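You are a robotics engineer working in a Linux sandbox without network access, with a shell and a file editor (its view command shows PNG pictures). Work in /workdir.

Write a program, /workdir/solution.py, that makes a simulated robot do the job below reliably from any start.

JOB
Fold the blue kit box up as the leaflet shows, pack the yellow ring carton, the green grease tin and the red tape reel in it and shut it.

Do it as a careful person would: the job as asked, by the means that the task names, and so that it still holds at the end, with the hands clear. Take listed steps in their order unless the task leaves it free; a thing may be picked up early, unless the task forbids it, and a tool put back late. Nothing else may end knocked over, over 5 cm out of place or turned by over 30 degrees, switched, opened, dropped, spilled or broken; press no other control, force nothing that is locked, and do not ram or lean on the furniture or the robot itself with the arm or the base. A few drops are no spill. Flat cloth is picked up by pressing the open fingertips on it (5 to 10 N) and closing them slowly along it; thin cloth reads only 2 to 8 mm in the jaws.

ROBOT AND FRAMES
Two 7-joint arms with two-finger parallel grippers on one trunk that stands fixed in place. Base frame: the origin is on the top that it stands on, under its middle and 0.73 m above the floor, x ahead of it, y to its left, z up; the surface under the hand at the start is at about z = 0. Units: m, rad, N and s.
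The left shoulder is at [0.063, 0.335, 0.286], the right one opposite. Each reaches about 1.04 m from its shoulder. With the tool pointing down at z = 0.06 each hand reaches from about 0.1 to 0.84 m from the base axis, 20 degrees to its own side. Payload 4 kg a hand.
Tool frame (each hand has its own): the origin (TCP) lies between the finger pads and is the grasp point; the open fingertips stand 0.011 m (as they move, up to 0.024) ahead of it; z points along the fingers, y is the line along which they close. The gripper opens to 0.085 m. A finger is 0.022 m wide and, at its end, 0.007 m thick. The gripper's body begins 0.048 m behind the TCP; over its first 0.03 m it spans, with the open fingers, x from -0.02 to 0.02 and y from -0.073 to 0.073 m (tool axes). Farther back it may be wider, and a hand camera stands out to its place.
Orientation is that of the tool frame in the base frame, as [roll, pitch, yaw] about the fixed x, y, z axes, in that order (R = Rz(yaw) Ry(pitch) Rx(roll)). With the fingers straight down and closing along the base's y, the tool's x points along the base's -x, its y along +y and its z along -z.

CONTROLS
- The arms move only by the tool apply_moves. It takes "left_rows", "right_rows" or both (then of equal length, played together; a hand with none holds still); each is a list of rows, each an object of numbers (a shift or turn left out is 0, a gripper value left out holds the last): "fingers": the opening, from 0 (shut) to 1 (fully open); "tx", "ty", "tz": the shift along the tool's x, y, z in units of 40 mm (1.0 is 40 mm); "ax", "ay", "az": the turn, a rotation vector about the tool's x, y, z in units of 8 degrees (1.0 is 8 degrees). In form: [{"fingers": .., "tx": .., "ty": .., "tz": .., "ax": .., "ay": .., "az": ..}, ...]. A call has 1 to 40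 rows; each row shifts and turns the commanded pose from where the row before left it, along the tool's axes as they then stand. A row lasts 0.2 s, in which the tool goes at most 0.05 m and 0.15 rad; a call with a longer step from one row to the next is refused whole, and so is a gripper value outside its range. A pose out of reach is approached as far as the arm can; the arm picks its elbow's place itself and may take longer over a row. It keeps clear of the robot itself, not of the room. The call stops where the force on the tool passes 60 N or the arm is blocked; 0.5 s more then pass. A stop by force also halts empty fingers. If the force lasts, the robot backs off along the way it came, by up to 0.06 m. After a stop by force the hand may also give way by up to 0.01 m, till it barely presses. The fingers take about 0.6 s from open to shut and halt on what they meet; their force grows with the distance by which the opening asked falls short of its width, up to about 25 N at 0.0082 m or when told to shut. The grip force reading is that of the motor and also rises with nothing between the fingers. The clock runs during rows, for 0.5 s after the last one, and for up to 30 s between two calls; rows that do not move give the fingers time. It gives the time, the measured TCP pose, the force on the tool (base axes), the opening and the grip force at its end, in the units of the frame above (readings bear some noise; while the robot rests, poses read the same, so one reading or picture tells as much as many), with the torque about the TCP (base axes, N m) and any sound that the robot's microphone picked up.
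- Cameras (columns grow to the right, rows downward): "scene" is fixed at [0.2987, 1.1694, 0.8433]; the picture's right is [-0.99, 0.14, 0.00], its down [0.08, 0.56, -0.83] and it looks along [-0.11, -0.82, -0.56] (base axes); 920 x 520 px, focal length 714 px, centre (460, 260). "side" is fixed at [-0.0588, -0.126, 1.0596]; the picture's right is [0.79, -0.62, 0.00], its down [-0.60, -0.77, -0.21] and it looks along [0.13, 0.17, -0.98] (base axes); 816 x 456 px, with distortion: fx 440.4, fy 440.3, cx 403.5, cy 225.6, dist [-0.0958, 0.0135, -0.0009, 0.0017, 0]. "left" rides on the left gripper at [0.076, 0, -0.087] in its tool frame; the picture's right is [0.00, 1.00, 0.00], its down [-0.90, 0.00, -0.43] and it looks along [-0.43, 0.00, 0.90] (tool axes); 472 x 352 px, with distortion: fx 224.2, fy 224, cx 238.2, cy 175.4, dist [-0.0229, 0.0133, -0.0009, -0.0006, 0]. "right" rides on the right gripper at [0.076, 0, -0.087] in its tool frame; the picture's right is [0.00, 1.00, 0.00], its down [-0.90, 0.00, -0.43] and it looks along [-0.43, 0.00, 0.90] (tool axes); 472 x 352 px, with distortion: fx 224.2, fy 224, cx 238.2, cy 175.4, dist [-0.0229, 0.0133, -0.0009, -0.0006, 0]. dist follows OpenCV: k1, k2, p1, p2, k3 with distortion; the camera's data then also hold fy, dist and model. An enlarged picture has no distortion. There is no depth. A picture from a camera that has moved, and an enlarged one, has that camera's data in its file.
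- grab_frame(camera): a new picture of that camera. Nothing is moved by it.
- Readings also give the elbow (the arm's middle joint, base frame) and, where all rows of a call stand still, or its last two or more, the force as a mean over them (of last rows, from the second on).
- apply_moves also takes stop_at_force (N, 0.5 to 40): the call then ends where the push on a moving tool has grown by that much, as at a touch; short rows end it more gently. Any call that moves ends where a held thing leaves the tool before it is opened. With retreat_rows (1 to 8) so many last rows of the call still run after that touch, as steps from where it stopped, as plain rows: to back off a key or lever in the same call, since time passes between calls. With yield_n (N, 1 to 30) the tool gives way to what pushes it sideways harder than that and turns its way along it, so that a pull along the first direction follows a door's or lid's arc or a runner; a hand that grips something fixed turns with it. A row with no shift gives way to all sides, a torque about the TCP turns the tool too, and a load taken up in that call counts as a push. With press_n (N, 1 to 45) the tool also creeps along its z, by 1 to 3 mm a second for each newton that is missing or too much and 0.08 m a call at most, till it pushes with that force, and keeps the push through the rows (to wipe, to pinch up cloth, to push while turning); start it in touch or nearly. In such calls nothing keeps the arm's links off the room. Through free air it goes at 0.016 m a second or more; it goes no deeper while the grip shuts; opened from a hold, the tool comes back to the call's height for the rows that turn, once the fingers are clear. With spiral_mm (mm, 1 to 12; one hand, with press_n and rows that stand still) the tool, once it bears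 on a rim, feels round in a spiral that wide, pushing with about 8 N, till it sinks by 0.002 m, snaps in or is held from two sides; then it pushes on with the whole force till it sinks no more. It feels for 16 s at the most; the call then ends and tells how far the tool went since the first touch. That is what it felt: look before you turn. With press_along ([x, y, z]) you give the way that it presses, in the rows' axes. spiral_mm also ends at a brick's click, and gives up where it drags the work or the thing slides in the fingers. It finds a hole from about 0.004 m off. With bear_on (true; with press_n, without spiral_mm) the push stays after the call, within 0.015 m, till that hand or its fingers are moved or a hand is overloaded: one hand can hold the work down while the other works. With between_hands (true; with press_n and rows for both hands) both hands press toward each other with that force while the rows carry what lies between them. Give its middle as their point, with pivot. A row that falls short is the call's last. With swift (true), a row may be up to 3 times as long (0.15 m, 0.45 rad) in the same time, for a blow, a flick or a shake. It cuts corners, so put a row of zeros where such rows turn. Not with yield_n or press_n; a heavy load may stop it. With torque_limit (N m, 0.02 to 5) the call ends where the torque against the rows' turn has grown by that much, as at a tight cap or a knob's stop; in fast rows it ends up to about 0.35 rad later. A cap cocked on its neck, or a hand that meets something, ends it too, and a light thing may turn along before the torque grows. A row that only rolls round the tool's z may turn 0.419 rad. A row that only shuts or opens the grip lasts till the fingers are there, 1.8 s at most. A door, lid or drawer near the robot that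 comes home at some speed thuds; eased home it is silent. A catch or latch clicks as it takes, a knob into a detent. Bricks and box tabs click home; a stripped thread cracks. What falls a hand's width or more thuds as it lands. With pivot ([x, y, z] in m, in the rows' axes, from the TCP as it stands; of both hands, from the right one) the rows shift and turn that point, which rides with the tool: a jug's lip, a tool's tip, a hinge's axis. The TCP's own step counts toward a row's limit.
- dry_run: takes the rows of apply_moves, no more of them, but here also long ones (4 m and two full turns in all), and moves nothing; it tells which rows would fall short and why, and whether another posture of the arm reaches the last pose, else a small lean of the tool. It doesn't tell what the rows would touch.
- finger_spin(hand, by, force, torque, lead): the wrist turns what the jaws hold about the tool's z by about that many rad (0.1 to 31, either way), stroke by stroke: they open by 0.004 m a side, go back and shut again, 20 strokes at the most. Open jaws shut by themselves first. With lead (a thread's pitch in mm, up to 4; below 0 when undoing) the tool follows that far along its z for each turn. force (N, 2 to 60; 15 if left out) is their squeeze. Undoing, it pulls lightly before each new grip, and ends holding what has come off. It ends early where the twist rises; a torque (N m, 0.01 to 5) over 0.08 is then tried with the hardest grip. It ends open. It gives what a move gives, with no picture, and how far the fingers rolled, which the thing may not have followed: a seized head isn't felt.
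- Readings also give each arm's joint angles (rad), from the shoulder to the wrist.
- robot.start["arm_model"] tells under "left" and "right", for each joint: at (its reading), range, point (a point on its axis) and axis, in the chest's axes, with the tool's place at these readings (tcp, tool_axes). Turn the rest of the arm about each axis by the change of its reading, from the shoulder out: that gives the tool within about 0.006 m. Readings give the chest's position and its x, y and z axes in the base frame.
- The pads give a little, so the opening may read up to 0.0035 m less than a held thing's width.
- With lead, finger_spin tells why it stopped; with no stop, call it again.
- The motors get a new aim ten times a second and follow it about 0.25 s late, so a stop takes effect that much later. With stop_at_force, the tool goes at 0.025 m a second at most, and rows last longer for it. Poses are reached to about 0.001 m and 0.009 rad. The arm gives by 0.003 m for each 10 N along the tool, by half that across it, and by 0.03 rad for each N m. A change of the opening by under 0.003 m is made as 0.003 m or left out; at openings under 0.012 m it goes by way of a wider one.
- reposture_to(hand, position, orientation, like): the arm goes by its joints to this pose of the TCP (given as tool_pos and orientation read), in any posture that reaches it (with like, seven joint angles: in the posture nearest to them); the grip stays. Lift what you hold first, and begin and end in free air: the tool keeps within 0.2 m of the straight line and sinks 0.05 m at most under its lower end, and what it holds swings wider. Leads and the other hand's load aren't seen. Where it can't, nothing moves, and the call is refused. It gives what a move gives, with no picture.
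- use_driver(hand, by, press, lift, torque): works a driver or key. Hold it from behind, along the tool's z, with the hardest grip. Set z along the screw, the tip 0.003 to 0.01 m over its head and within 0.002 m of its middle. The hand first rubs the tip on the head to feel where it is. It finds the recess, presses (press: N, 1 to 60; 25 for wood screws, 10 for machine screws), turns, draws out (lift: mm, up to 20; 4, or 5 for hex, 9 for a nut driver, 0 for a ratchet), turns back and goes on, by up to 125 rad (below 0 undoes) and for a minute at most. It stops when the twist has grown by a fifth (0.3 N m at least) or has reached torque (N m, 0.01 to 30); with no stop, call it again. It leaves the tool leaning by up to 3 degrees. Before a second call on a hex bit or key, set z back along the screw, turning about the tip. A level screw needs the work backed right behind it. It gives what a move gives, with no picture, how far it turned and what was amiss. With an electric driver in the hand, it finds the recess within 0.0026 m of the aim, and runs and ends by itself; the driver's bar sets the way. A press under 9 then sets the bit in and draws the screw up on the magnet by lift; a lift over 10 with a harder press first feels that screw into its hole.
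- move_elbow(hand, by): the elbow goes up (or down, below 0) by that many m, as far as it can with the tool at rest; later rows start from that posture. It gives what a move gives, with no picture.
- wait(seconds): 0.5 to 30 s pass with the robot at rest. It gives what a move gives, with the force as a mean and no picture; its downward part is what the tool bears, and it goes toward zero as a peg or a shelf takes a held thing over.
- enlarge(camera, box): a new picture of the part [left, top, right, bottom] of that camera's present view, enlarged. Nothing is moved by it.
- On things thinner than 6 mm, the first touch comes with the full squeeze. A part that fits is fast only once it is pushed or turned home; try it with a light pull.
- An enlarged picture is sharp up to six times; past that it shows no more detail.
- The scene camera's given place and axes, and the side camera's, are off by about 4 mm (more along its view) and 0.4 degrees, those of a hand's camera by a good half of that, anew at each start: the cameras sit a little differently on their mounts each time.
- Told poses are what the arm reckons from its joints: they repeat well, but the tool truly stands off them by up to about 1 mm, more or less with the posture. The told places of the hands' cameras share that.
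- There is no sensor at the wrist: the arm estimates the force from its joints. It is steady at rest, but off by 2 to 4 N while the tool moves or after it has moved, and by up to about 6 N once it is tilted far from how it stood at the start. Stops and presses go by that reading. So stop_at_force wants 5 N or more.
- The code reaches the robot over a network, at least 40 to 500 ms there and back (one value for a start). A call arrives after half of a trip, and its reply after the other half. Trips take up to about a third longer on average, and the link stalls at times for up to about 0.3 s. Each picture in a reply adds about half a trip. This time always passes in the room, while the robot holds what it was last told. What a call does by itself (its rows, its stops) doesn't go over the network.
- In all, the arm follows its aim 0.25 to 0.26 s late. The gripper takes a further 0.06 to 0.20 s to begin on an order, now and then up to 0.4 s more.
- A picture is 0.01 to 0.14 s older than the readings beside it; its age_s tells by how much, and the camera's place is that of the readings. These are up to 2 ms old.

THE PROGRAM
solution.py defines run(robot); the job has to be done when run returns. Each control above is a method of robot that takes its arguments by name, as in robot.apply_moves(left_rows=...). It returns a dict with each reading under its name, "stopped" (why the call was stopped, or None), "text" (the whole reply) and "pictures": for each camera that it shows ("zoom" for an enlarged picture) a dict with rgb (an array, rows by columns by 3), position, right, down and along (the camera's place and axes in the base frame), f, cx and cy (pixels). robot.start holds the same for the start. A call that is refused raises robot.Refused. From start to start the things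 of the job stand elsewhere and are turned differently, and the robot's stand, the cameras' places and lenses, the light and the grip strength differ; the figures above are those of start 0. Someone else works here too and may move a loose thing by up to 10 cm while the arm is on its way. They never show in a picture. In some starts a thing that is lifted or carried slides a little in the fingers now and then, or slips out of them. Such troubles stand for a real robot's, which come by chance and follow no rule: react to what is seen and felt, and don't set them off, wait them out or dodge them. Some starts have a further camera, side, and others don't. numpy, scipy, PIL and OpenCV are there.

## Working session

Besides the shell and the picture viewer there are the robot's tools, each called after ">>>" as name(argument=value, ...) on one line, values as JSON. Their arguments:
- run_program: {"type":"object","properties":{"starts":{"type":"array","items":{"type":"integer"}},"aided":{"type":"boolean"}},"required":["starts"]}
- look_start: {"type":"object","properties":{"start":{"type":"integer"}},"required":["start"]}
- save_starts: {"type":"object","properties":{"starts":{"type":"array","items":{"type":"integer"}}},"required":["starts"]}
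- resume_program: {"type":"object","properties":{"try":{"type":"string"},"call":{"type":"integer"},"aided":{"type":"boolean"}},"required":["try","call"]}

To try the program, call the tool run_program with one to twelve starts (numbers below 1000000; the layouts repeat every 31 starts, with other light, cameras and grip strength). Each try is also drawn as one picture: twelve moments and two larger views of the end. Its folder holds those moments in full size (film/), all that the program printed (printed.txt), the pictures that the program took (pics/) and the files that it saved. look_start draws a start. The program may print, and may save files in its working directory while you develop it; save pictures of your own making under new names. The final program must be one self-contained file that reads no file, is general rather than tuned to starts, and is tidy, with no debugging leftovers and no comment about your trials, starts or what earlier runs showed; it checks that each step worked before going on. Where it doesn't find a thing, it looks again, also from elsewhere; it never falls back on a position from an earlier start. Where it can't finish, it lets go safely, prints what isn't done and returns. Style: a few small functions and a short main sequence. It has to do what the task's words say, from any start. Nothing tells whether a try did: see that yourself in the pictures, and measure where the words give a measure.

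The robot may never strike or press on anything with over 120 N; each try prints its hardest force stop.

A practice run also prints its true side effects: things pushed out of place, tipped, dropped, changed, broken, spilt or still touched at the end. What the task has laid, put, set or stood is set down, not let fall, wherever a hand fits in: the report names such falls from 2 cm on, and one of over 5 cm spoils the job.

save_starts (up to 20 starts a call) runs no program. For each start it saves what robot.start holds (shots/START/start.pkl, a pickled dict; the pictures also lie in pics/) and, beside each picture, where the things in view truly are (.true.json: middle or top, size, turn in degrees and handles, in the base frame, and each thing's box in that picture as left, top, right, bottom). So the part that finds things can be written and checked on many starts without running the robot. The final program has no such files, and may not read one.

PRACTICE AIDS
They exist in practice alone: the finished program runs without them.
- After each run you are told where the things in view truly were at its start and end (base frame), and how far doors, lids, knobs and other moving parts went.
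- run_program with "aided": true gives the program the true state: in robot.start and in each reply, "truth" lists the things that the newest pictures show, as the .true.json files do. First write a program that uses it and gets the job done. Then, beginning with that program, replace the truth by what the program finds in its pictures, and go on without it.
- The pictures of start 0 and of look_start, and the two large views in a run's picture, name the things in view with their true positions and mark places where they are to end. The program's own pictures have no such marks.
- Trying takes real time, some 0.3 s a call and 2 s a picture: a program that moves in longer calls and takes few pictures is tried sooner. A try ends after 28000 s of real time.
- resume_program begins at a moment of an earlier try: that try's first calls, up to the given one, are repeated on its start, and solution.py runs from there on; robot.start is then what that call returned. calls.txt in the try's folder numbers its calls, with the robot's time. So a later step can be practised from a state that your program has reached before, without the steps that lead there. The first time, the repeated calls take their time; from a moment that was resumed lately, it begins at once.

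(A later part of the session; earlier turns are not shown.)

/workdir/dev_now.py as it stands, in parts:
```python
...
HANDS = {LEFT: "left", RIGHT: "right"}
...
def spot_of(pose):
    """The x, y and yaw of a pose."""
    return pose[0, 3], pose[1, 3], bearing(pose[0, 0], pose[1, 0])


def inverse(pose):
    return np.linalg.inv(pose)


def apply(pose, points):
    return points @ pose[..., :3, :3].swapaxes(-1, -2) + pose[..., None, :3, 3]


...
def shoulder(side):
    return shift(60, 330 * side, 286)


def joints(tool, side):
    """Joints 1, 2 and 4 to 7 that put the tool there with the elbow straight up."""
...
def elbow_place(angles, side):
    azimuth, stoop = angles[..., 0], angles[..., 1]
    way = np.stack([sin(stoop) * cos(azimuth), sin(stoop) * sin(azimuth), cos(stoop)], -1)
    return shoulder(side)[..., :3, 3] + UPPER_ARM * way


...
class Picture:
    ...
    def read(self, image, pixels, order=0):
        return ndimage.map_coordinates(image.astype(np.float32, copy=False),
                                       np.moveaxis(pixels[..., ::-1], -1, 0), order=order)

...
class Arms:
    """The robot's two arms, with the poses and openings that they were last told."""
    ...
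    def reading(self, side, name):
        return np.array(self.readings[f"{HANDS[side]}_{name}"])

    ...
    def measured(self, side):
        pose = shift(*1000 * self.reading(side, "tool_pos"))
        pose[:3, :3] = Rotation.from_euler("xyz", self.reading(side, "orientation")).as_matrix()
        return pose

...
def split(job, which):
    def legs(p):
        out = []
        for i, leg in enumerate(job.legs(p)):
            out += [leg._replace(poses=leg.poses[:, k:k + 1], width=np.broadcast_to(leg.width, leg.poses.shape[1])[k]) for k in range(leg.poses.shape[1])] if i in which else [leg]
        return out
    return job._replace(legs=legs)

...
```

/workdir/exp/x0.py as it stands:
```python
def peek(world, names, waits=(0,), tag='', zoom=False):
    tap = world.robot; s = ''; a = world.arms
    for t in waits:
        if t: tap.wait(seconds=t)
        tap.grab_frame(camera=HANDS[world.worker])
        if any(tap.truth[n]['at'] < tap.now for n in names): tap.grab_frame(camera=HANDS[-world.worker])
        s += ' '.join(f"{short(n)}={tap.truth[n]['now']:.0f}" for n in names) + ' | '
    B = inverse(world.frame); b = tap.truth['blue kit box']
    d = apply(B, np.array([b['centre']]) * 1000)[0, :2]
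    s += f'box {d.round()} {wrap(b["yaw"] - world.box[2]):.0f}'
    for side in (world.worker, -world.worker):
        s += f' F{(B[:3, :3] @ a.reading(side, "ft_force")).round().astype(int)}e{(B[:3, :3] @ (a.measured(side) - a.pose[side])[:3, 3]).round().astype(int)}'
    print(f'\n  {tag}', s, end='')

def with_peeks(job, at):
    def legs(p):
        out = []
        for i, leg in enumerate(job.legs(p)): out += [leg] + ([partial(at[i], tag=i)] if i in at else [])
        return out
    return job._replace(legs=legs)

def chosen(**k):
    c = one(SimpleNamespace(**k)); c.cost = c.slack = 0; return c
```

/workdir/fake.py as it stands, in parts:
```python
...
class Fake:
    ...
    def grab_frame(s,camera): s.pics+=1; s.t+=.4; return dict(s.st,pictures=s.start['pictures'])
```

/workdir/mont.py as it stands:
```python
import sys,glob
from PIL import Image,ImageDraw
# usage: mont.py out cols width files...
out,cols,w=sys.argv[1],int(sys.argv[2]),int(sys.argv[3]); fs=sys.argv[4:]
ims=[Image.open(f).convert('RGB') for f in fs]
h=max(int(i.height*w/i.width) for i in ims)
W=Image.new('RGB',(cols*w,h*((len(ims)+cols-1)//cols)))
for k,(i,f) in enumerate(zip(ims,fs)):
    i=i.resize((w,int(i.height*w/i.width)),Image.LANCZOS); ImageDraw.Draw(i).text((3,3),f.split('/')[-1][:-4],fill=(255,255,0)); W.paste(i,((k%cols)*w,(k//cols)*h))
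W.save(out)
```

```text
truly, at the start (base frame, m): blue kit box middle [0.198, 0.189, 0.002], turned 170.0 degrees; yellow ring carton middle [0.278, 0.418, 0.009], turned -8.0 degrees; blue kit box inside top [0.198, 0.187, 0.003], turned 170.0 degrees; green grease tin middle [0.269, -0.265, 0.009], turned 58.0 degrees; red tape reel middle [0.139, -0.178, 0.009], turned 111.0 degrees; leaflet middle [0.508, 0.114, 0.133], turned -95.0 degrees; blue kit box left back ear middle [0.28, 0.072, 0.002], turned to 0.0 degrees (shut 90.0, open 0.0); blue kit box left front ear middle [0.315, 0.272, 0.002], turned to 0.0 degrees (shut 90.0, open 0.0); blue kit box left lid wing middle [0.253, -0.024, 0.002], turned to 0.0 degrees (shut 90.0, open 0.0); blue kit box left side middle [0.298, 0.171, 0.002], turned to 0.0 degrees (shut 90.0, open 0.0); blue kit box inner wall middle [0.224, 0.333, 0.002], turned to 0.0 degrees (shut 90.0, open 0.0); blue kit box wall top middle [0.22, 0.311, 0.002], turned to 0.0 degrees (shut 90.0, open 0.0); blue kit box front wall middle [0.216, 0.288, 0.002], turned to -0.0 degrees (shut 90.0, open 0.0); blue kit box lid middle [0.163, -0.005, 0.002], turned to 0.0 degrees (shut 90.0, open 0.0); blue kit box back wall middle [0.18, 0.089, 0.002], turned to -0.0 degrees (shut 90.0, open 0.0); blue kit box lid flap middle [0.147, -0.096, 0.002], turned to 0.0 degrees (shut 90.0, open 0.0)
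truly, at the end (base frame, m): blue kit box middle [0.271, 0.241, 0.002], turned -175.0 degrees; yellow ring carton middle [0.272, 0.202, 0.012], turned 5.0 degrees; blue kit box inside top [0.271, 0.24, 0.003], turned -175.0 degrees; green grease tin middle [0.297, 0.26, 0.012], turned 159.0 degrees; red tape reel middle [0.233, 0.264, 0.012], turned 9.0 degrees; blue kit box wall top middle [0.264, 0.32, 0.04], turned to 94.8 degrees (shut 90.0, open 0.0); blue kit box left front ear middle [0.321, 0.324, 0.021], turned to 89.5 degrees (shut 90.0, open 0.0); blue kit box lid flap middle [0.265, 0.311, 0.025], turned to 85.9 degrees (shut 90.0, open 0.0); blue kit box front wall middle [0.264, 0.323, 0.021], turned to 89.3 degrees (shut 90.0, open 0.0); blue kit box left lid wing middle [0.347, 0.243, 0.026], turned to 91.7 degrees (shut 90.0, open 0.0); blue kit box inner wall middle [0.265, 0.316, 0.021], turned to 84.2 degrees (shut 90.0, open 0.0); blue kit box left side middle [0.352, 0.248, 0.021], turned to 90.4 degrees (shut 90.0, open 0.0); blue kit box lid middle [0.271, 0.234, 0.041], turned to 93.2 degrees (shut 90.0, open 0.0); blue kit box right front ear middle [0.207, 0.315, 0.021], turned to 89.5 degrees (shut 90.0, open 0.0); leaflet middle [0.508, 0.114, 0.133], turned -95.0 degrees; blue kit box left back ear middle [0.336, 0.168, 0.021], turned to 89.3 degrees (shut 90.0, open 0.0)
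truly, parts that move: blue kit box left back ear turns from 90 (shut) to 0 (open) degrees: 0 at the start, -42.6 to 90 on the way, 89.3 at the end; blue kit box left front ear turns from 90 (shut) to 0 (open) degrees: 0 at the start, -42.6 to 90 on the way, 89.5 at the end; blue kit box left lid wing turns from 90 (shut) to 0 (open) degrees: 0 at the start, 0 to 155.1 on the way, 91.7 at the end; blue kit box left side turns from 90 (shut) to 0 (open) degrees: 0 at the start, 0 to 145.3 on the way, 90.4 at the end; blue kit box inner wall turns from 90 (shut) to 0 (open) degrees: 0 at the start, 0 to 100.8 on the way, 84.2 at the end; blue kit box wall top turns from 90 (shut) to 0 (open) degrees: 0 at the start, 0 to 95.1 on the way, 94.8 at the end; blue kit box front wall turns from 90 (shut) to 0 (open) degrees: -0 at the start, -0 to 90.7 on the way, 89.3 at the end; blue kit box lid turns from 90 (shut) to 0 (open) degrees: 0 at the start, -0.7 to 93.2 on the way, 93.2 at the end
Trouble: the edge has slipped off the pad
Trouble: the edge has slipped off the pad
The box is folded, packed and shut.

start 292: the program ran to its end; ended at 975 s after 422 calls; force stops 0; side effects: none; picture: runs/137_start292/film.png
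truly, at the start (base frame, m): blue kit box middle [0.146, -0.13, 0.002], turned 173.0 degrees; yellow ring carton middle [0.074, 0.09, 0.009], turned 177.0 degrees; blue kit box inside top [0.146, -0.132, 0.003], turned 173.0 degrees; green grease tin middle [0.164, -0.601, 0.009], turned 61.0 degrees; red tape reel middle [0.316, -0.479, 0.009], turned -43.0 degrees; leaflet middle [0.44, -0.191, 0.133], turned -98.0 degrees; blue kit box left front ear middle [0.259, -0.04, 0.002], turned to 0.0 degrees (shut 90.0, open 0.0); blue kit box left side middle [0.247, -0.142, 0.002], turned to 0.0 degrees (shut 90.0, open 0.0); blue kit box inner wall middle [0.164, 0.016, 0.002], turned to 0.0 degrees (shut 90.0, open 0.0); blue kit box wall top middle [0.161, -0.007, 0.002], turned to 0.0 degrees (shut 90.0, open 0.0); blue kit box front wall middle [0.158, -0.029, 0.002], turned to -0.0 degrees (shut 90.0, open 0.0); blue kit box left back ear middle [0.235, -0.242, 0.002], turned to 0.0 degrees (shut 90.0, open 0.0); blue kit box right front ear middle [0.058, -0.016, 0.002], turned to 0.0 degrees (shut 90.0, open 0.0); blue kit box back wall middle [0.134, -0.231, 0.002], turned to -0.0 degrees (shut 90.0, open 0.0); blue kit box right side middle [0.046, -0.118, 0.002], turned to 0.0 degrees (shut 90.0, open 0.0); blue kit box left lid wing middle [0.214, -0.339, 0.002], turned to 0.0 degrees (shut 90.0, open 0.0)
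truly, at the end (base frame, m): blue kit box middle [0.38, 0.231, 0.002], turned 144.0 degrees; yellow ring carton middle [0.36, 0.197, 0.012], turned 143.0 degrees; blue kit box inside top [0.379, 0.229, 0.003], turned 144.0 degrees; red tape reel middle [0.367, 0.274, 0.012], turned -7.0 degrees; blue kit box wall top middle [0.427, 0.294, 0.04], turned to 94.7 degrees (shut 90.0, open 0.0); blue kit box lid flap middle [0.422, 0.287, 0.025], turned to 85.9 degrees (shut 90.0, open 0.0); blue kit box right front ear middle [0.381, 0.327, 0.02], turned to 89.5 degrees (shut 90.0, open 0.0); blue kit box front wall middle [0.429, 0.296, 0.021], turned to 89.3 degrees (shut 90.0, open 0.0); blue kit box inner wall middle [0.425, 0.291, 0.021], turned to 84.3 degrees (shut 90.0, open 0.0); blue kit box lid middle [0.376, 0.225, 0.041], turned to 93.2 degrees (shut 90.0, open 0.0); blue kit box left front ear middle [0.473, 0.26, 0.021], turned to 89.5 degrees (shut 90.0, open 0.0); white wheel adapter middle [0.295, 0.4, 0.03], turned -20.0 degrees; blue kit box right lid wing middle [0.317, 0.272, 0.026], turned to 94.8 degrees (shut 90.0, open 0.0); blue kit box right side middle [0.315, 0.279, 0.021], turned to 91.6 degrees (shut 90.0, open 0.0); blue kit box left lid wing middle [0.438, 0.182, 0.026], turned to 94.7 degrees (shut 90.0, open 0.0); blue kit box left side middle [0.446, 0.182, 0.021], turned to 89.7 degrees (shut 90.0, open 0.0)
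truly, parts that move: blue kit box left front ear turns from 90 (shut) to 0 (open) degrees: 0 at the start, -40.1 to 91.7 on the way, 89.5 at the end; blue kit box left side turns from 90 (shut) to 0 (open) degrees: 0 at the start, 0 to 145.1 on the way, 89.7 at the end; blue kit box inner wall turns from 90 (shut) to 0 (open) degrees: 0 at the start, 0 to 100.7 on the way, 84.3 at the end; blue kit box wall top turns from 90 (shut) to 0 (open) degrees: 0 at the start, 0 to 95 on the way, 94.7 at the end; blue kit box front wall turns from 90 (shut) to 0 (open) degrees: -0 at the start, -0 to 90.7 on the way, 89.3 at the end; blue kit box left back ear turns from 90 (shut) to 0 (open) degrees: 0 at the start, -40.1 to 90.9 on the way, 89.2 at the end; blue kit box right front ear turns from 90 (shut) to 0 (open) degrees: 0 at the start, -41.9 to 90.6 on the way, 89.5 at the end; blue kit box back wall turns from 90 (shut) to 0 (open) degrees: -0 at the start, -0.2 to 90.7 on the way, 86.8 at the end
The box is folded, packed and shut.

start 295: the program ran to its end; ended at 946 s after 477 calls; force stops 0; side effects: none; picture: runs/137_start295/film.png
truly, at the start (base frame, m): blue kit box middle [0.271, -0.279, 0.002], turned -154.0 degrees; yellow ring carton middle [0.039, -0.187, 0.009], turned -133.0 degrees; blue kit box inside top [0.271, -0.28, 0.003], turned -154.0 degrees; green grease tin middle [0.536, -0.365, 0.009], turned 115.0 degrees; red tape reel middle [0.479, -0.619, 0.009], turned -101.0 degrees; leaflet middle [0.474, -0.047, 0.133], turned -47.0 degrees; blue kit box lid flap middle [0.399, -0.538, 0.002], turned to 0.0 degrees (shut 90.0, open 0.0); blue kit box left lid wing middle [0.442, -0.417, 0.002], turned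 to 0.0 degrees (shut 90.0, open 0.0); blue kit box lid middle [0.358, -0.456, 0.002], turned to 0.0 degrees (shut 90.0, open 0.0); blue kit box right lid wing middle [0.277, -0.499, 0.002], turned to 0.0 degrees (shut 90.0, open 0.0); blue kit box left back ear middle [0.406, -0.324, 0.002], turned to 0.0 degrees (shut 90.0, open 0.0); blue kit box back wall middle [0.316, -0.37, 0.002], turned to -0.0 degrees (shut 90.0, open 0.0); blue kit box left front ear middle [0.316, -0.142, 0.002], turned to 0.0 degrees (shut 90.0, open 0.0); blue kit box left side middle [0.361, -0.234, 0.002], turned to 0.0 degrees (shut 90.0, open 0.0); blue kit box right back ear middle [0.225, -0.414, 0.002], turned to 0.0 degrees (shut 90.0, open 0.0); blue kit box front wall middle [0.226, -0.188, 0.002], turned to -0.0 degrees (shut 90.0, open 0.0)
truly, at the end (base frame, m): blue kit box middle [0.364, -0.291, 0.002], turned -141.0 degrees; yellow ring carton middle [0.38, -0.314, 0.012], turned -141.0 degrees; blue kit box inside top [0.365, -0.292, 0.003], turned -141.0 degrees; green grease tin middle [0.37, -0.25, 0.012], turned 108.0 degrees; red tape reel middle [0.319, -0.287, 0.012], turned 72.0 degrees; blue kit box left back ear middle [0.46, -0.315, 0.021], turned to 89.2 degrees (shut 90.0, open 0.0); blue kit box back wall middle [0.416, -0.355, 0.021], turned to 86.8 degrees (shut 90.0, open 0.0); blue kit box left lid wing middle [0.426, -0.247, 0.026], turned to 92.7 degrees (shut 90.0, open 0.0); blue kit box left side middle [0.428, -0.24, 0.021], turned to 89.7 degrees (shut 90.0, open 0.0); blue kit box lid middle [0.369, -0.296, 0.04], turned to 93.3 degrees (shut 90.0, open 0.0); blue kit box right back ear middle [0.367, -0.389, 0.021], turned to 89.3 degrees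 (shut 90.0, open 0.0)
truly, parts that move: blue kit box lid flap turns from 90 (shut) to 0 (open) degrees: 0 at the start, 0 to 103.7 on the way, 85.9 at the end; blue kit box left lid wing turns from 90 (shut) to 0 (open) degrees: 0 at the start, 0 to 158.6 on the way, 92.7 at the end; blue kit box lid turns from 90 (shut) to 0 (open) degrees: 0 at the start, -0.5 to 93.3 on the way, 93.3 at the end; blue kit box right lid wing turns from 90 (shut) to 0 (open) degrees: 0 at the start, 0 to 166.1 on the way, 93.8 at the end; blue kit box left back ear turns from 90 (shut) to 0 (open) degrees: 0 at the start, -38.7 to 92.7 on the way, 89.2 at the end; blue kit box back wall turns from 90 (shut) to 0 (open) degrees: -0 at the start, -0.8 to 90.7 on the way, 86.8 at the end; blue kit box left front ear turns from 90 (shut) to 0 (open) degrees: 0 at the start, -38.7 to 94 on the way, 89.5 at the end; blue kit box left side turns from 90 (shut) to 0 (open) degrees: 0 at the start, 0 to 143.4 on the way, 89.7 at the end
Trouble: the edge has slipped off the pad
Trouble: stopped in row 3 (right hand): the held thing left the tool; the commanded pose is now the measured one
Trouble: the tape reel is not in the fingers
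The box is folded, packed and shut.

start 300: the program ran to its end; ended at 882 s after 378 calls; force stops 0; side effects: none; picture: runs/137_start300/film.png
truly, at the start (base frame, m): blue kit box middle [0.183, -0.056, 0.002], turned 155.0 degrees; yellow ring carton middle [0.081, 0.204, 0.009], turned 135.0 degrees; blue kit box inside top [0.183, -0.058, 0.003], turned 155.0 degrees; green grease tin middle [0.228, -0.435, 0.009], turned -145.0 degrees; red tape reel middle [0.251, -0.334, 0.009], turned 126.0 degrees; leaflet middle [0.45, -0.182, 0.133], turned -101.0 degrees; blue kit box left front ear middle [0.318, -0.005, 0.002], turned to 0.0 degrees (shut 90.0, open 0.0); blue kit box left side middle [0.275, -0.098, 0.002], turned to 0.0 degrees (shut 90.0, open 0.0); blue kit box left lid wing middle [0.183, -0.276, 0.002], turned to 0.0 degrees (shut 90.0, open 0.0); blue kit box left back ear middle [0.233, -0.189, 0.002], turned to 0.0 degrees (shut 90.0, open 0.0)
truly, at the end (base frame, m): blue kit box middle [0.322, 0.265, 0.002], turned 166.0 degrees; yellow ring carton middle [0.31, 0.223, 0.012], turned 166.0 degrees; red tape reel middle [0.287, 0.292, 0.012], turned -122.0 degrees; leaflet middle [0.45, -0.182, 0.133], turned -101.0 degrees; white wheel adapter middle [0.295, 0.5, 0.03], turned -20.0 degrees
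truly, parts that move: blue kit box left front ear turns from 90 (shut) to 0 (open) degrees: 0 at the start, -42 to 90.1 on the way, 89.5 at the end; blue kit box left side turns from 90 (shut) to 0 (open) degrees: 0 at the start, 0 to 148.7 on the way, 90.3 at the end; blue kit box left lid wing turns from 90 (shut) to 0 (open) degrees: 0 at the start, 0 to 167.6 on the way, 97.3 at the end; blue kit box left back ear turns from 90 (shut) to 0 (open) degrees: 0 at the start, -42 to 91.6 on the way, 89.3 at the end; blue kit box lid flap turns from 90 (shut) to 0 (open) degrees: 0 at the start, 0 to 101.5 on the way, 86 at the end; blue kit box lid turns from 90 (shut) to 0 (open) degrees: 0 at the start, -0.5 to 93.2 on the way, 93.2 at the end; blue kit box back wall turns from 90 (shut) to 0 (open) degrees: -0 at the start, -0.3 to 90.6 on the way, 86.8 at the end; blue kit box right lid wing turns from 90 (shut) to 0 (open) degrees: 0 at the start, 0 to 171.1 on the way, 98 at the end
The box is folded, packed and shut.

start 307: the program ran to its end; ended at 799 s after 365 calls; force stops 0; side effects: none; picture: runs/137_start307/film.png
truly, at the start (base frame, m): blue kit box middle [0.227, 0.174, 0.002], turned 142.0 degrees; yellow ring carton middle [0.248, 0.41, 0.009], turned 31.0 degrees; blue kit box inside top [0.226, 0.172, 0.003], turned 142.0 degrees; green grease tin middle [0.206, -0.301, 0.009], turned -118.0 degrees; red tape reel middle [0.075, -0.23, 0.009], turned -105.0 degrees; leaflet middle [0.492, 0.118, 0.133], turned -86.0 degrees; blue kit box left back ear middle [0.244, 0.032, 0.002], turned to 0.0 degrees (shut 90.0, open 0.0); blue kit box left side middle [0.307, 0.111, 0.002], turned to -0.0 degrees (shut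 90.0, open 0.0); blue kit box left lid wing middle [0.176, -0.04, 0.002], turned to 0.0 degrees (shut 90.0, open 0.0); blue kit box inner wall middle [0.318, 0.289, 0.002], turned to 0.0 degrees (shut 90.0, open 0.0); blue kit box wall top middle [0.304, 0.271, 0.002], turned to 0.0 degrees (shut 90.0, open 0.0); blue kit box left front ear middle [0.37, 0.192, 0.002], turned to 0.0 degrees (shut 90.0, open 0.0); blue kit box front wall middle [0.29, 0.253, 0.002], turned to 0.0 degrees (shut 90.0, open 0.0); blue kit box back wall middle [0.165, 0.094, 0.002], turned to -0.0 degrees (shut 90.0, open 0.0); blue kit box right front ear middle [0.211, 0.316, 0.002], turned to 0.0 degrees (shut 90.0, open 0.0); blue kit box lid middle [0.105, 0.019, 0.002], turned to 0.0 degrees (shut 90.0, open 0.0)
truly, at the end (base frame, m): blue kit box middle [0.286, 0.346, 0.002], turned 175.0 degrees; yellow ring carton middle [0.28, 0.305, 0.012], turned -5.0 degrees; blue kit box inside top [0.286, 0.344, 0.003], turned 175.0 degrees; green grease tin middle [0.31, 0.363, 0.012], turned 85.0 degrees; red tape reel middle [0.246, 0.376, 0.012], turned 127.0 degrees; white wheel adapter middle [0.295, 0.7, 0.03], turned -20.0 degrees; blue kit box wall top middle [0.292, 0.424, 0.04], turned to 91.6 degrees (shut 90.0, open 0.0); blue kit box left front ear middle [0.35, 0.419, 0.021], turned to 89.5 degrees (shut 90.0, open 0.0); blue kit box front wall middle [0.293, 0.427, 0.021], turned to 89.2 degrees (shut 90.0, open 0.0); blue kit box lid flap middle [0.292, 0.416, 0.025], turned to 85.9 degrees (shut 90.0, open 0.0); blue kit box inner wall middle [0.292, 0.42, 0.021], turned to 87.4 degrees (shut 90.0, open 0.0); blue kit box right front ear middle [0.235, 0.429, 0.021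], turned to 89.5 degrees (shut 90.0, open 0.0); blue kit box lid middle [0.285, 0.339, 0.04], turned to 93.3 degrees (shut 90.0, open 0.0)
truly, parts that move: blue kit box left back ear turns from 90 (shut) to 0 (open) degrees: 0 at the start, -24.2 to 90.1 on the way, 89.2 at the end; blue kit box left side turns from 90 (shut) to 0 (open) degrees: -0 at the start, -0 to 145.4 on the way, 89.2 at the end; blue kit box left lid wing turns from 90 (shut) to 0 (open) degrees: 0 at the start, 0 to 154.5 on the way, 90.9 at the end; blue kit box inner wall turns from 90 (shut) to 0 (open) degrees: 0 at the start, 0 to 97.2 on the way, 87.4 at the end; blue kit box wall top turns from 90 (shut) to 0 (open) degrees: 0 at the start, 0 to 91.8 on the way, 91.6 at the end; blue kit box left front ear turns from 90 (shut) to 0 (open) degrees: 0 at the start, -24.3 to 94.8 on the way, 89.5 at the end; blue kit box front wall turns from 90 (shut) to 0 (open) degrees: 0 at the start, 0 to 90.8 on the way, 89.2 at the end; blue kit box back wall turns from 90 (shut) to 0 (open) degrees: -0 at the start, -0.3 to 90.6 on the way, 86.7 at the end
The box is folded, packed and shut.
```

```bash
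cd /workdir; python verify.py m.png 137_start298:0.373:0.221 137_start303:0.353:0.264 137_start305:0.221:-0.392 137_start309:0.284:0.176 137_start289:0.22:0.247 137_start280:0.318:-0.307 137_start283:0.312:-0.02 137_start285:0.271:0.241 137_start292:0.38:0.231 137_start295:0.364:-0.291 137_start300:0.322:0.265 137_start307:0.286:0.346; cat runs/137_start283/printed.txt; ls runs/137_start283 runs/137_start283/film; awk '{printf "%s:%d:%s ", $1, $2, substr($4,1,1)}' runs/137_start283/calls.txt | cut -c1-6000 | tr ' ' '\n' | grep -v ":g" | tr '\n' ' ' | cut -c1-10
```

```text
Trouble: the edge has slipped off the pad
Trouble: the edge has slipped off the pad
Trouble: the edge has slipped off the pad
Trouble: stopped in row 9 (right hand): the arm was blocked (upper arm on something outside); the commanded pose is now
The box is folded, packed and shut.
runs/137_start283:
calls.txt
film
film.png
pics
printed.txt
solution.py

runs/137_start283/film:
00_0s.png
01_25s.png
02_66s.png
03_107s.png
04_153s.png
05_217s.png
06_317s.png
07_445s.png
08_622s.png
09_732s.png
10_856s.png
11_971s.png
1:1:a 2:3:
```

View /workdir/m.png

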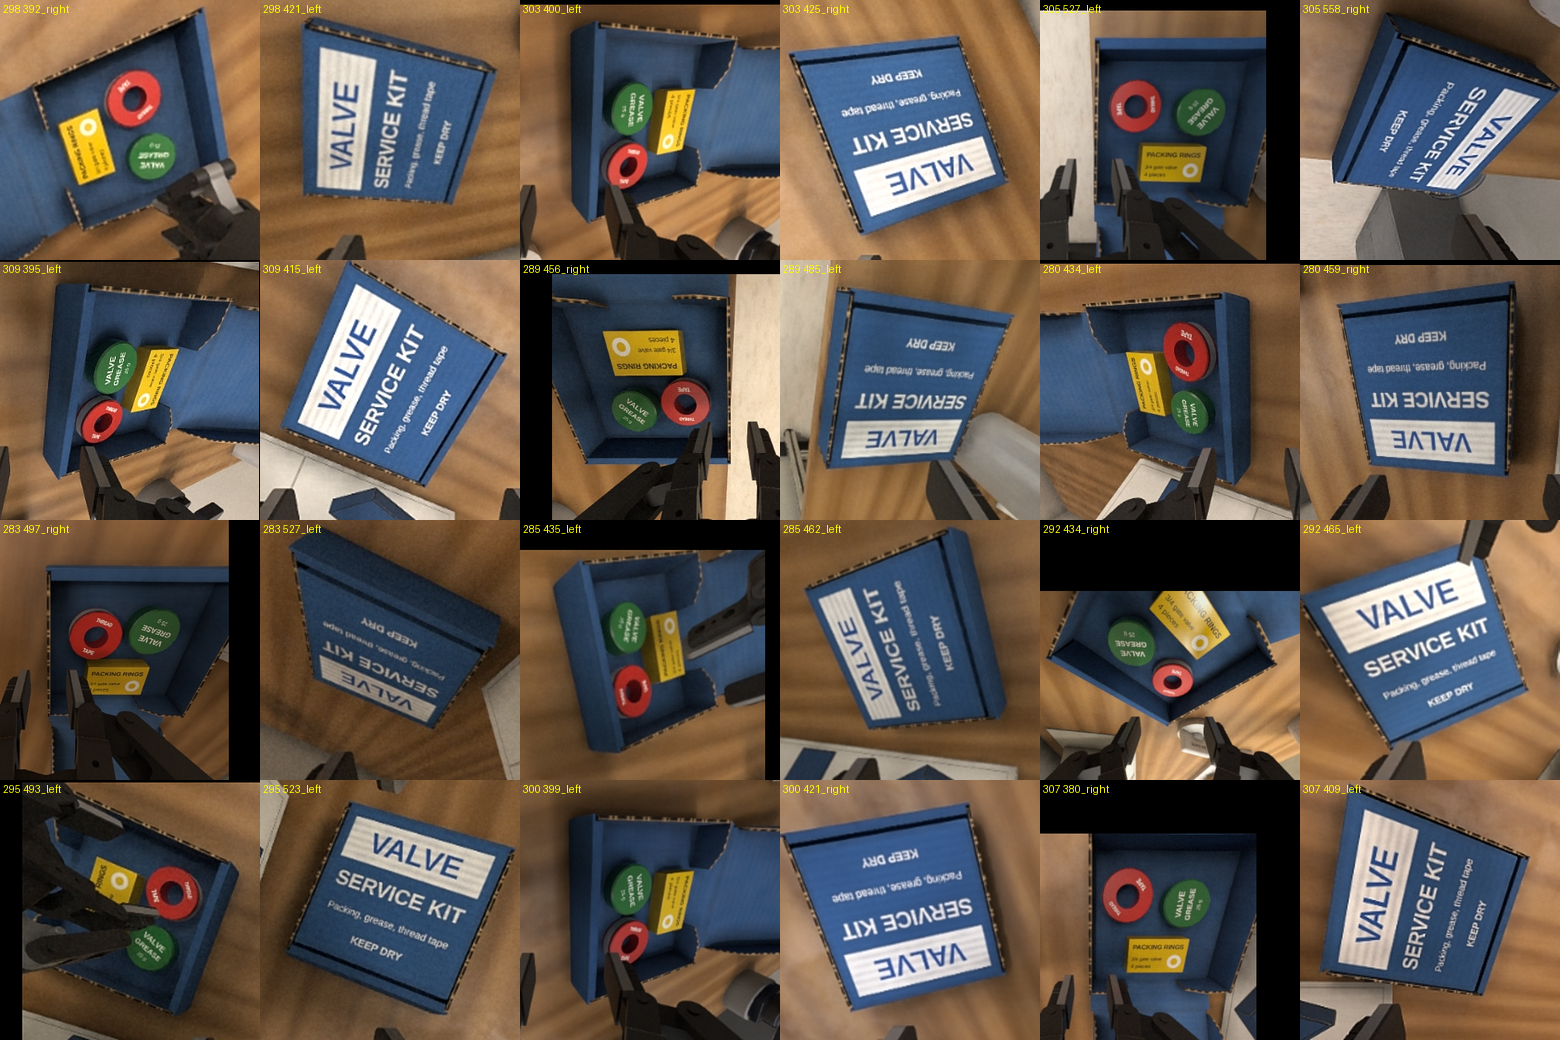

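View /workdir/runs/137_start283/film.png

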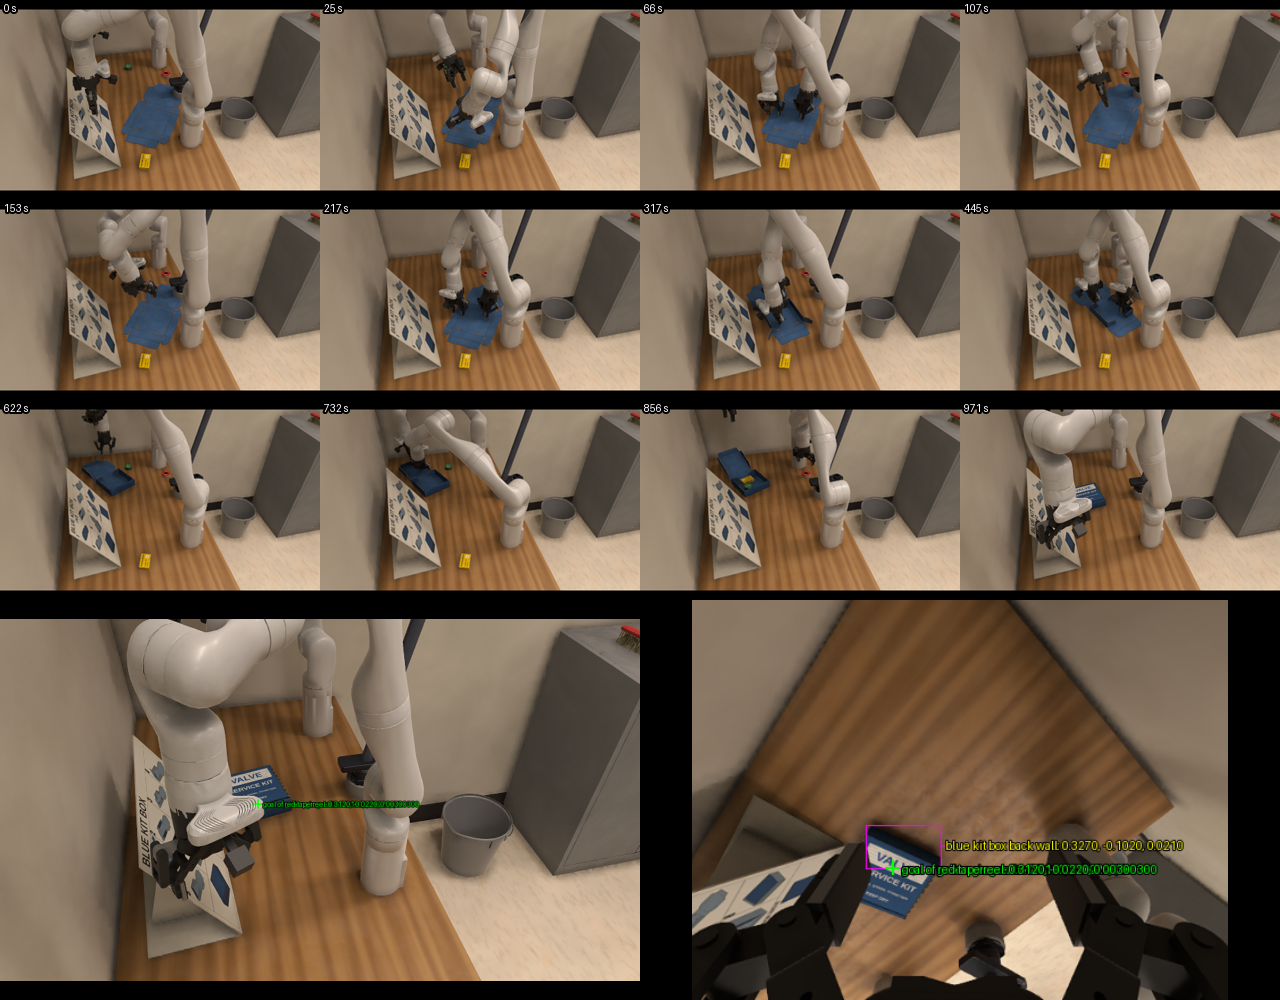

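```bash
cd /workdir; python - <<'EOF'
L=[l.split() for l in open('runs/137_start283/calls.txt') if l[0].isdigit()]
t=0; out=[]
for l in L:
    n,tt,k=int(l[0]),float(l[1]),l[3][0]
    out.append((f'[{n}|{tt:.0f}]' if n%20==0 else '')+(k if k=='g' else f'{k}{tt-t:.0f}')); t=tt
print(' '.join(out).replace(' g','g'))
EOF
head -3 runs/137_start283/calls.txt; ./mk2 exp/r1.py exp/x0.py exp/x6.py; cp solution.py dev_now.py; cp final_v3.py solution.py; timeout 200 python of.py 137_start283; python - <<'EOF'
exec(open('/workdir/of.py').read().split("if __name__")[0])
w=pickle.load(open('/tmp/137_start283.pkl','rb')); r=w.room
print(spot_of(r.frame),r.extent,apply(inverse(r.frame),np.array([shoulder(s)[:3,3] for s in HANDS])))
EOF
```

```text
a1 r3 r2 a5gggg a7 a2 a2gggg a9 a2 a2g [20|40]ggg a12 a3 a2gg a2 a1 a1 a1 a2 a2 a1 a1 a2 a3 a2 a2 [40|78]gg a3 a3 a3 a2 r2 r3 a3 r2gggg a4 a3 r2 a3 r2 a2 [60|118]r2 a2gg a2 a1 a1 a1 a2 a2 a1 a1 a1 a2 a3 a2 a2gg a3 [80|147]a2 a2 r2 a2gggg a4 a2 a2 r2 a2 a2gg a2 a1 a1 a1 [100|176]a2 a2 a1 a1 a2 a3 a2 a2gg a3 a2 a2gggg a4 a2 a2 [120|207]gg a2 a1 a1 a1 a2 a2 a1 a2 a3 a4 a9 a3 a4gg a8 a2g [140|251]g a7gg a6 a2 a2gg a2 a1 a1 a2 a2 a1 a1 a3 a4 a8g [160|295]g a6 a2 a2gg a2 a1 a1 a1 a1 a6 a9 a2gg a6 a2 a2 r2 [180|342]a2gg a2 a1 a1 a1 a1 a5 a9 a2gg a5 a2 a3 r2 a2gg [200|382]a2 a1 a1 a1 a1 a5 a9 a2gg a7 a2 a2gg a7gg a4 a3 [220|431]r2 a2gg a2 a1 a1 a1 a1 a5 a9 a2gg a15 a2 a2gg a7 [240|484]gg a16 a3 a2gg a7gg a6 a2 a2gg a2 a1 a1 a1 a2 [260|531]a2 a1 a4 a9 a4 a9 a7 a1 a1 a1 a3gg a7 a2 r2 a1gg a2 [280|589]a1 a1 a1 a1 a2 a2 a1 a1 a3 a4 a8gg a6 a3 a3 r3 a1gg [300|632]a2 a1 a1 a1 a1 a2 a2 a1 a1 a1 a1 a1 a3 a2 a2gg a4 r2 a3 [320|664]a2gggg a4 a2 a2 a2gg a2 a1 a1 a1 a1 a2 a2 a1 a1 [340|691]a3 a4 a9 a2gg a5 a3 a2gg a2 a1 a1 a1 a1 a1 a2 a2 a3 [360|732]a2 a7gg a3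 a2gg a2 a1 a1 a1 a1 a14 a4gg a6 a2 r2 [380|784]a2 a2g a1 a2 a2 a2 a3 a3 r2 a2 r2 a2gg a2 a2 a2 a3g [400|816]g a3 a2 a2g a2 a2 a2 a2 a3 a3gg a2 a2 a2 a3gg a4 [420|852]a3 r2 a2g a1 a2 a2 a2 a3 a2gg a2 a2 a2 a3gg a6 a2 [440|886]r3 a2gg a7gg a6 a3 r3 a3 a2gg a1 a1 a1 a1 a8 a9 [460|938]a3 a2 a3 a1 a1 a1 a4gg a5 r3 a3gggg a6 a3
1 1.2 s apply_moves
2 3.9 s reposture_to
3 5.8 s reposture_to
137_start283 16 [207.6 163.  149.2] {'ring carton': array([296., 395.,  71.]), 'grease tin': array([ 264., -337.,   -1.]), 'tape reel': array([  42., -205.,    2.])} {'ring carton': np.float64(2.588759418692063), 'grease tin': np.float64(2.853698078690577), 'tape reel': np.float64(2.1759423399230364)}
(np.float64(0.0), np.float64(0.0), np.float64(-0.4999999999999829)) [[ -68.1 -572.2]
 [ 669.9 1097.1]] [[  57.1  330.5  286. ]
 [  62.9 -329.5  286. ]]
```

View /workdir/m.png

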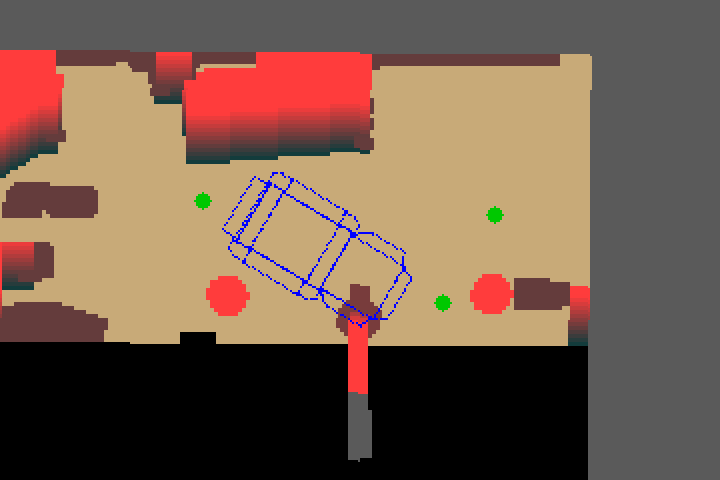

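```bash
cd /workdir; cat > exp/k4.py <<'EOF'
def run(robot):
    s = robot.start; print(s['text'][:900])
    a = Arms(robot)
    for side in HANDS:
        print(HANDS[side], a.measured(side)[:3, 3], 'elbow', 1000 * a.reading(side, 'elbow'), 'model', elbow_place(joints(a.measured(side), side), side), joints(a.measured(side), side), np.degrees(a.reading(side, 'joint angles')))
    robot.grab_frame(camera='scene'); robot.grab_frame(camera='side')
EOF
./mk2 exp/k4.py
```

```text
(no output)
```

>>> resume_program(try="137_start283", call=313)

```text
start 283: the program ran to its end; ended at 651 s after 2 calls; force stops 0; side effects: kit box lid is still touched; picture: runs/138_start283/film.png
truly, at the start (base frame, m): blue kit box middle [0.208, 0.163, 0.002], turned 149.0 degrees; yellow ring carton middle [0.288, 0.408, 0.009], turned -109.0 degrees; blue kit box inside top [0.207, 0.162, 0.003], turned 149.0 degrees; green grease tin middle [0.261, -0.333, 0.009], turned 90.0 degrees; red tape reel middle [0.042, -0.203, 0.009], turned -18.0 degrees; leaflet middle [0.502, 0.205, 0.133], turned -86.0 degrees; blue kit box left front ear middle [0.347, 0.199, 0.002], turned to 0.0 degrees (shut 90.0, open 0.0); blue kit box inner wall middle [0.283, 0.289, 0.002], turned to 0.0 degrees (shut 90.0, open 0.0); blue kit box wall top middle [0.271, 0.27, 0.002], turned to 0.0 degrees (shut 90.0, open 0.0); blue kit box front wall middle [0.26, 0.25, 0.002], turned to -0.0 degrees (shut 90.0, open 0.0); blue kit box left back ear middle [0.242, 0.025, 0.002], turned to 0.0 degrees (shut 90.0, open 0.0); blue kit box left side middle [0.294, 0.111, 0.002], turned to 0.0 degrees (shut 90.0, open 0.0); blue kit box left lid wing middle [0.183, -0.055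, 0.002], turned to 0.0 degrees (shut 90.0, open 0.0); blue kit box right front ear middle [0.174, 0.303, 0.002], turned to 0.0 degrees (shut 90.0, open 0.0); blue kit box back wall middle [0.155, 0.076, 0.002], turned to -0.0 degrees (shut 90.0, open 0.0); blue kit box right side middle [0.121, 0.215, 0.002], turned to 0.0 degrees (shut 90.0, open 0.0)
truly, at the end (base frame, m): blue kit box middle [0.376, -0.176, 0.002], turned -153.0 degrees; yellow ring carton middle [0.288, 0.408, 0.009], turned -109.0 degrees; blue kit box inside top [0.377, -0.178, 0.003], turned -153.0 degrees; green grease tin middle [0.261, -0.333, 0.009], turned 90.0 degrees; red tape reel middle [0.042, -0.203, 0.009], turned -18.0 degrees; blue kit box left lid wing middle [0.536, -0.319, 0.016], turned to 91.9 degrees (shut 90.0, open 0.0); blue kit box lid middle [0.467, -0.352, 0.002], turned to 0.0 degrees (shut 90.0, open 0.0); blue kit box right lid wing middle [0.387, -0.396, 0.002], turned to 1.1 degrees (shut 90.0, open 0.0); blue kit box back wall middle [0.423, -0.266, 0.002], turned to -0.0 degrees (shut 90.0, open 0.0); blue kit box left back ear middle [0.465, -0.219, 0.02], turned to 89.7 degrees (shut 90.0, open 0.0); blue kit box lid flap middle [0.509, -0.433, 0.002], turned to 0.2 degrees (shut 90.0, open 0.0); blue kit box right back ear middle [0.36, -0.273, 0.021], turned to 90.2 degrees (shut 90.0, open 0.0); blue kit box left side middle [0.448, -0.139, 0.021], turned to 91.2 degrees (shut 90.0, open 0.0); blue kit box right side middle [0.304, -0.214, 0.021], turned to 90.1 degrees (shut 90.0, open 0.0); blue kit box inner wall middle [0.342, -0.11, 0.021], turned to 85.4 degrees (shut 90.0, open 0.0); blue kit box left front ear middle [0.391, -0.081, 0.02],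 turned to 89.5 degrees (shut 90.0, open 0.0)
truly, parts that move: blue kit box left front ear turns from 90 (shut) to 0 (open) degrees: 0 at the start, -76.1 to 91.6 on the way, 89.5 at the end; blue kit box inner wall turns from 90 (shut) to 0 (open) degrees: 0 at the start, 0 to 101 on the way, 85.4 at the end; blue kit box wall top turns from 90 (shut) to 0 (open) degrees: 0 at the start, 0 to 93.6 on the way, 93.5 at the end; blue kit box front wall turns from 90 (shut) to 0 (open) degrees: -0 at the start, -0 to 90.9 on the way, 89.3 at the end; blue kit box left back ear turns from 90 (shut) to 0 (open) degrees: 0 at the start, -76 to 95.1 on the way, 89.7 at the end; blue kit box left side turns from 90 (shut) to 0 (open) degrees: 0 at the start, 0 to 159.7 on the way, 91.2 at the end; blue kit box left lid wing turns from 90 (shut) to 0 (open) degrees: 0 at the start, 0 to 155.9 on the way, 91.9 at the end; blue kit box right front ear turns from 90 (shut) to 0 (open) degrees: 0 at the start, -41.7 to 91.2 on the way, 89.5 at the end
time: 650.2
left_tool_pos: [0.4897, -0.3157, 0.0292]
left_orientation: [-3.108, -0.49, -1.478]
left_ft_force: [1.8, -2.7, 1.7]
left_wrist_torque: [0.1, 0.08, 0.26]
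left_opening: 0.0
left_grasp_force: 26.2
left_joint angles: [0.864, 1.122, -0.059, 1.011, -0.333, 0.606, 0.829]
left_elbow: [0.3099, 0.045, 0.4677]
right_tool_pos: [0.3841, -0.3856, 0.0857]
right_orientation: [-2.999, 0.189, -0.972]
right_ft_force: [-1.5, 0.7, -2.1]
right_wrist_torque: [-0.1, -0.18, -0.09]
right_opening: 0.0528
right_grasp_force: 0.0
right_joint angles: [-0.583, 0.49, -0.264, 2.154, -0.187, 0.588, -0.482]
right_elbow: [0.221, -0.4431, 0.6578]
left joints allow a turn about the tool's z of: [2.793, -4.189]
right joints allow a turn about the tool's z of: [3.665, -5.061]
chest position: [-0.0, 0.0001, 0.2858]
chest axes: [[1.0, 0.0, 0.0], [0.0, 1.0, 0.0], [0.0, 0.0, 1.0]]
stops so far: 1
left [ 489.7 -315.7   29.2] elbow [309.9  45.  467.7] model [298.4  35.4 469.3] [-51.   64.2  57.9 -23.7  35.3  49.9] [ 49.5  64.3  -3.4  57.9 -19.1  34.7  47.5]
right [ 384.1 -385.6   85.7] elbow [ 221.  -443.1  657.8] model [ 237.7 -401.   661. ] [-21.8  27.  123.7  22.3  35.8  15.8] [-33.4  28.1 -15.1 123.4 -10.7  33.7 -27.6]
```

```bash
cd /workdir; cp final_v3.py solution.py; ls runs/138_start283/pics | tail -5
```

```text
360_scene.json
360_scene.png
361_side.json
361_side.png
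```

```bash
cd /workdir; python mont.py m.png 2 800 runs/138_start283/pics/360_scene.png runs/138_start283/pics/361_side.png runs/137_start283/pics/000_scene.png runs/137_start283/pics/000_side.png; sed -n 305,316p runs/137_start283/calls.txt
```

```text
305 637.6 s apply_moves
306 639.5 s apply_moves
307 640.6 s apply_moves
308 641.7 s apply_moves
309 642.8 s apply_moves
310 643.9 s apply_moves
311 645.0 s apply_moves
312 648.1 s apply_moves
313 650.2 s apply_moves
314 652.1 s apply_moves
315 652.3 s grab_frame
316 652.6 s grab_frame
```

View /workdir/m.png

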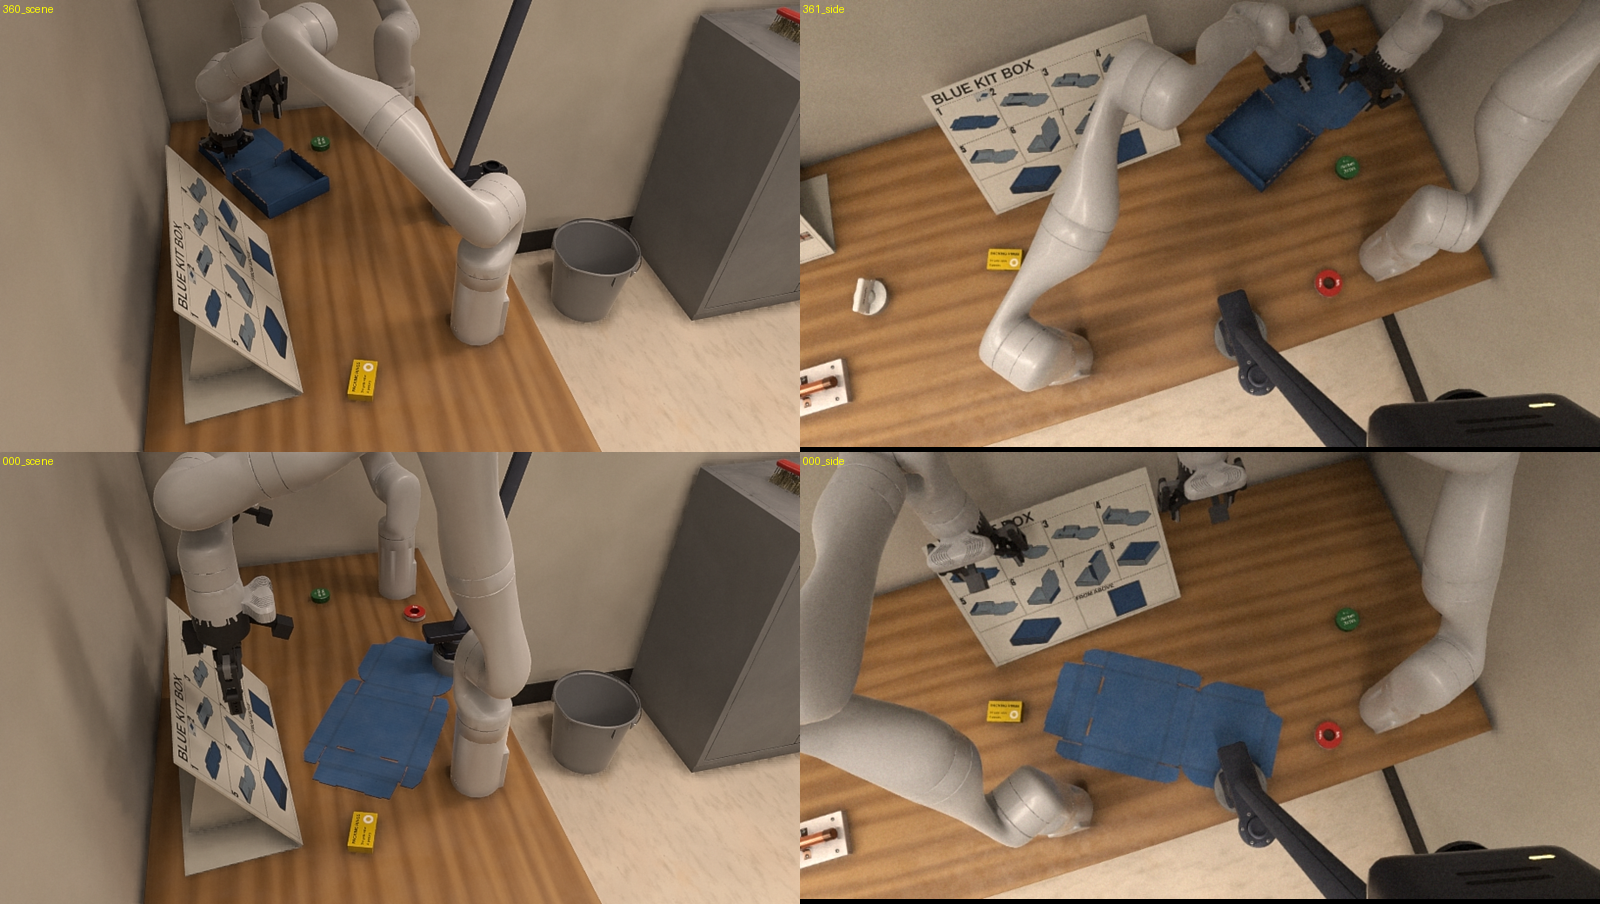

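```bash
cd /workdir; cmp solution.py final_v3.py
```

```text
(no output)
```

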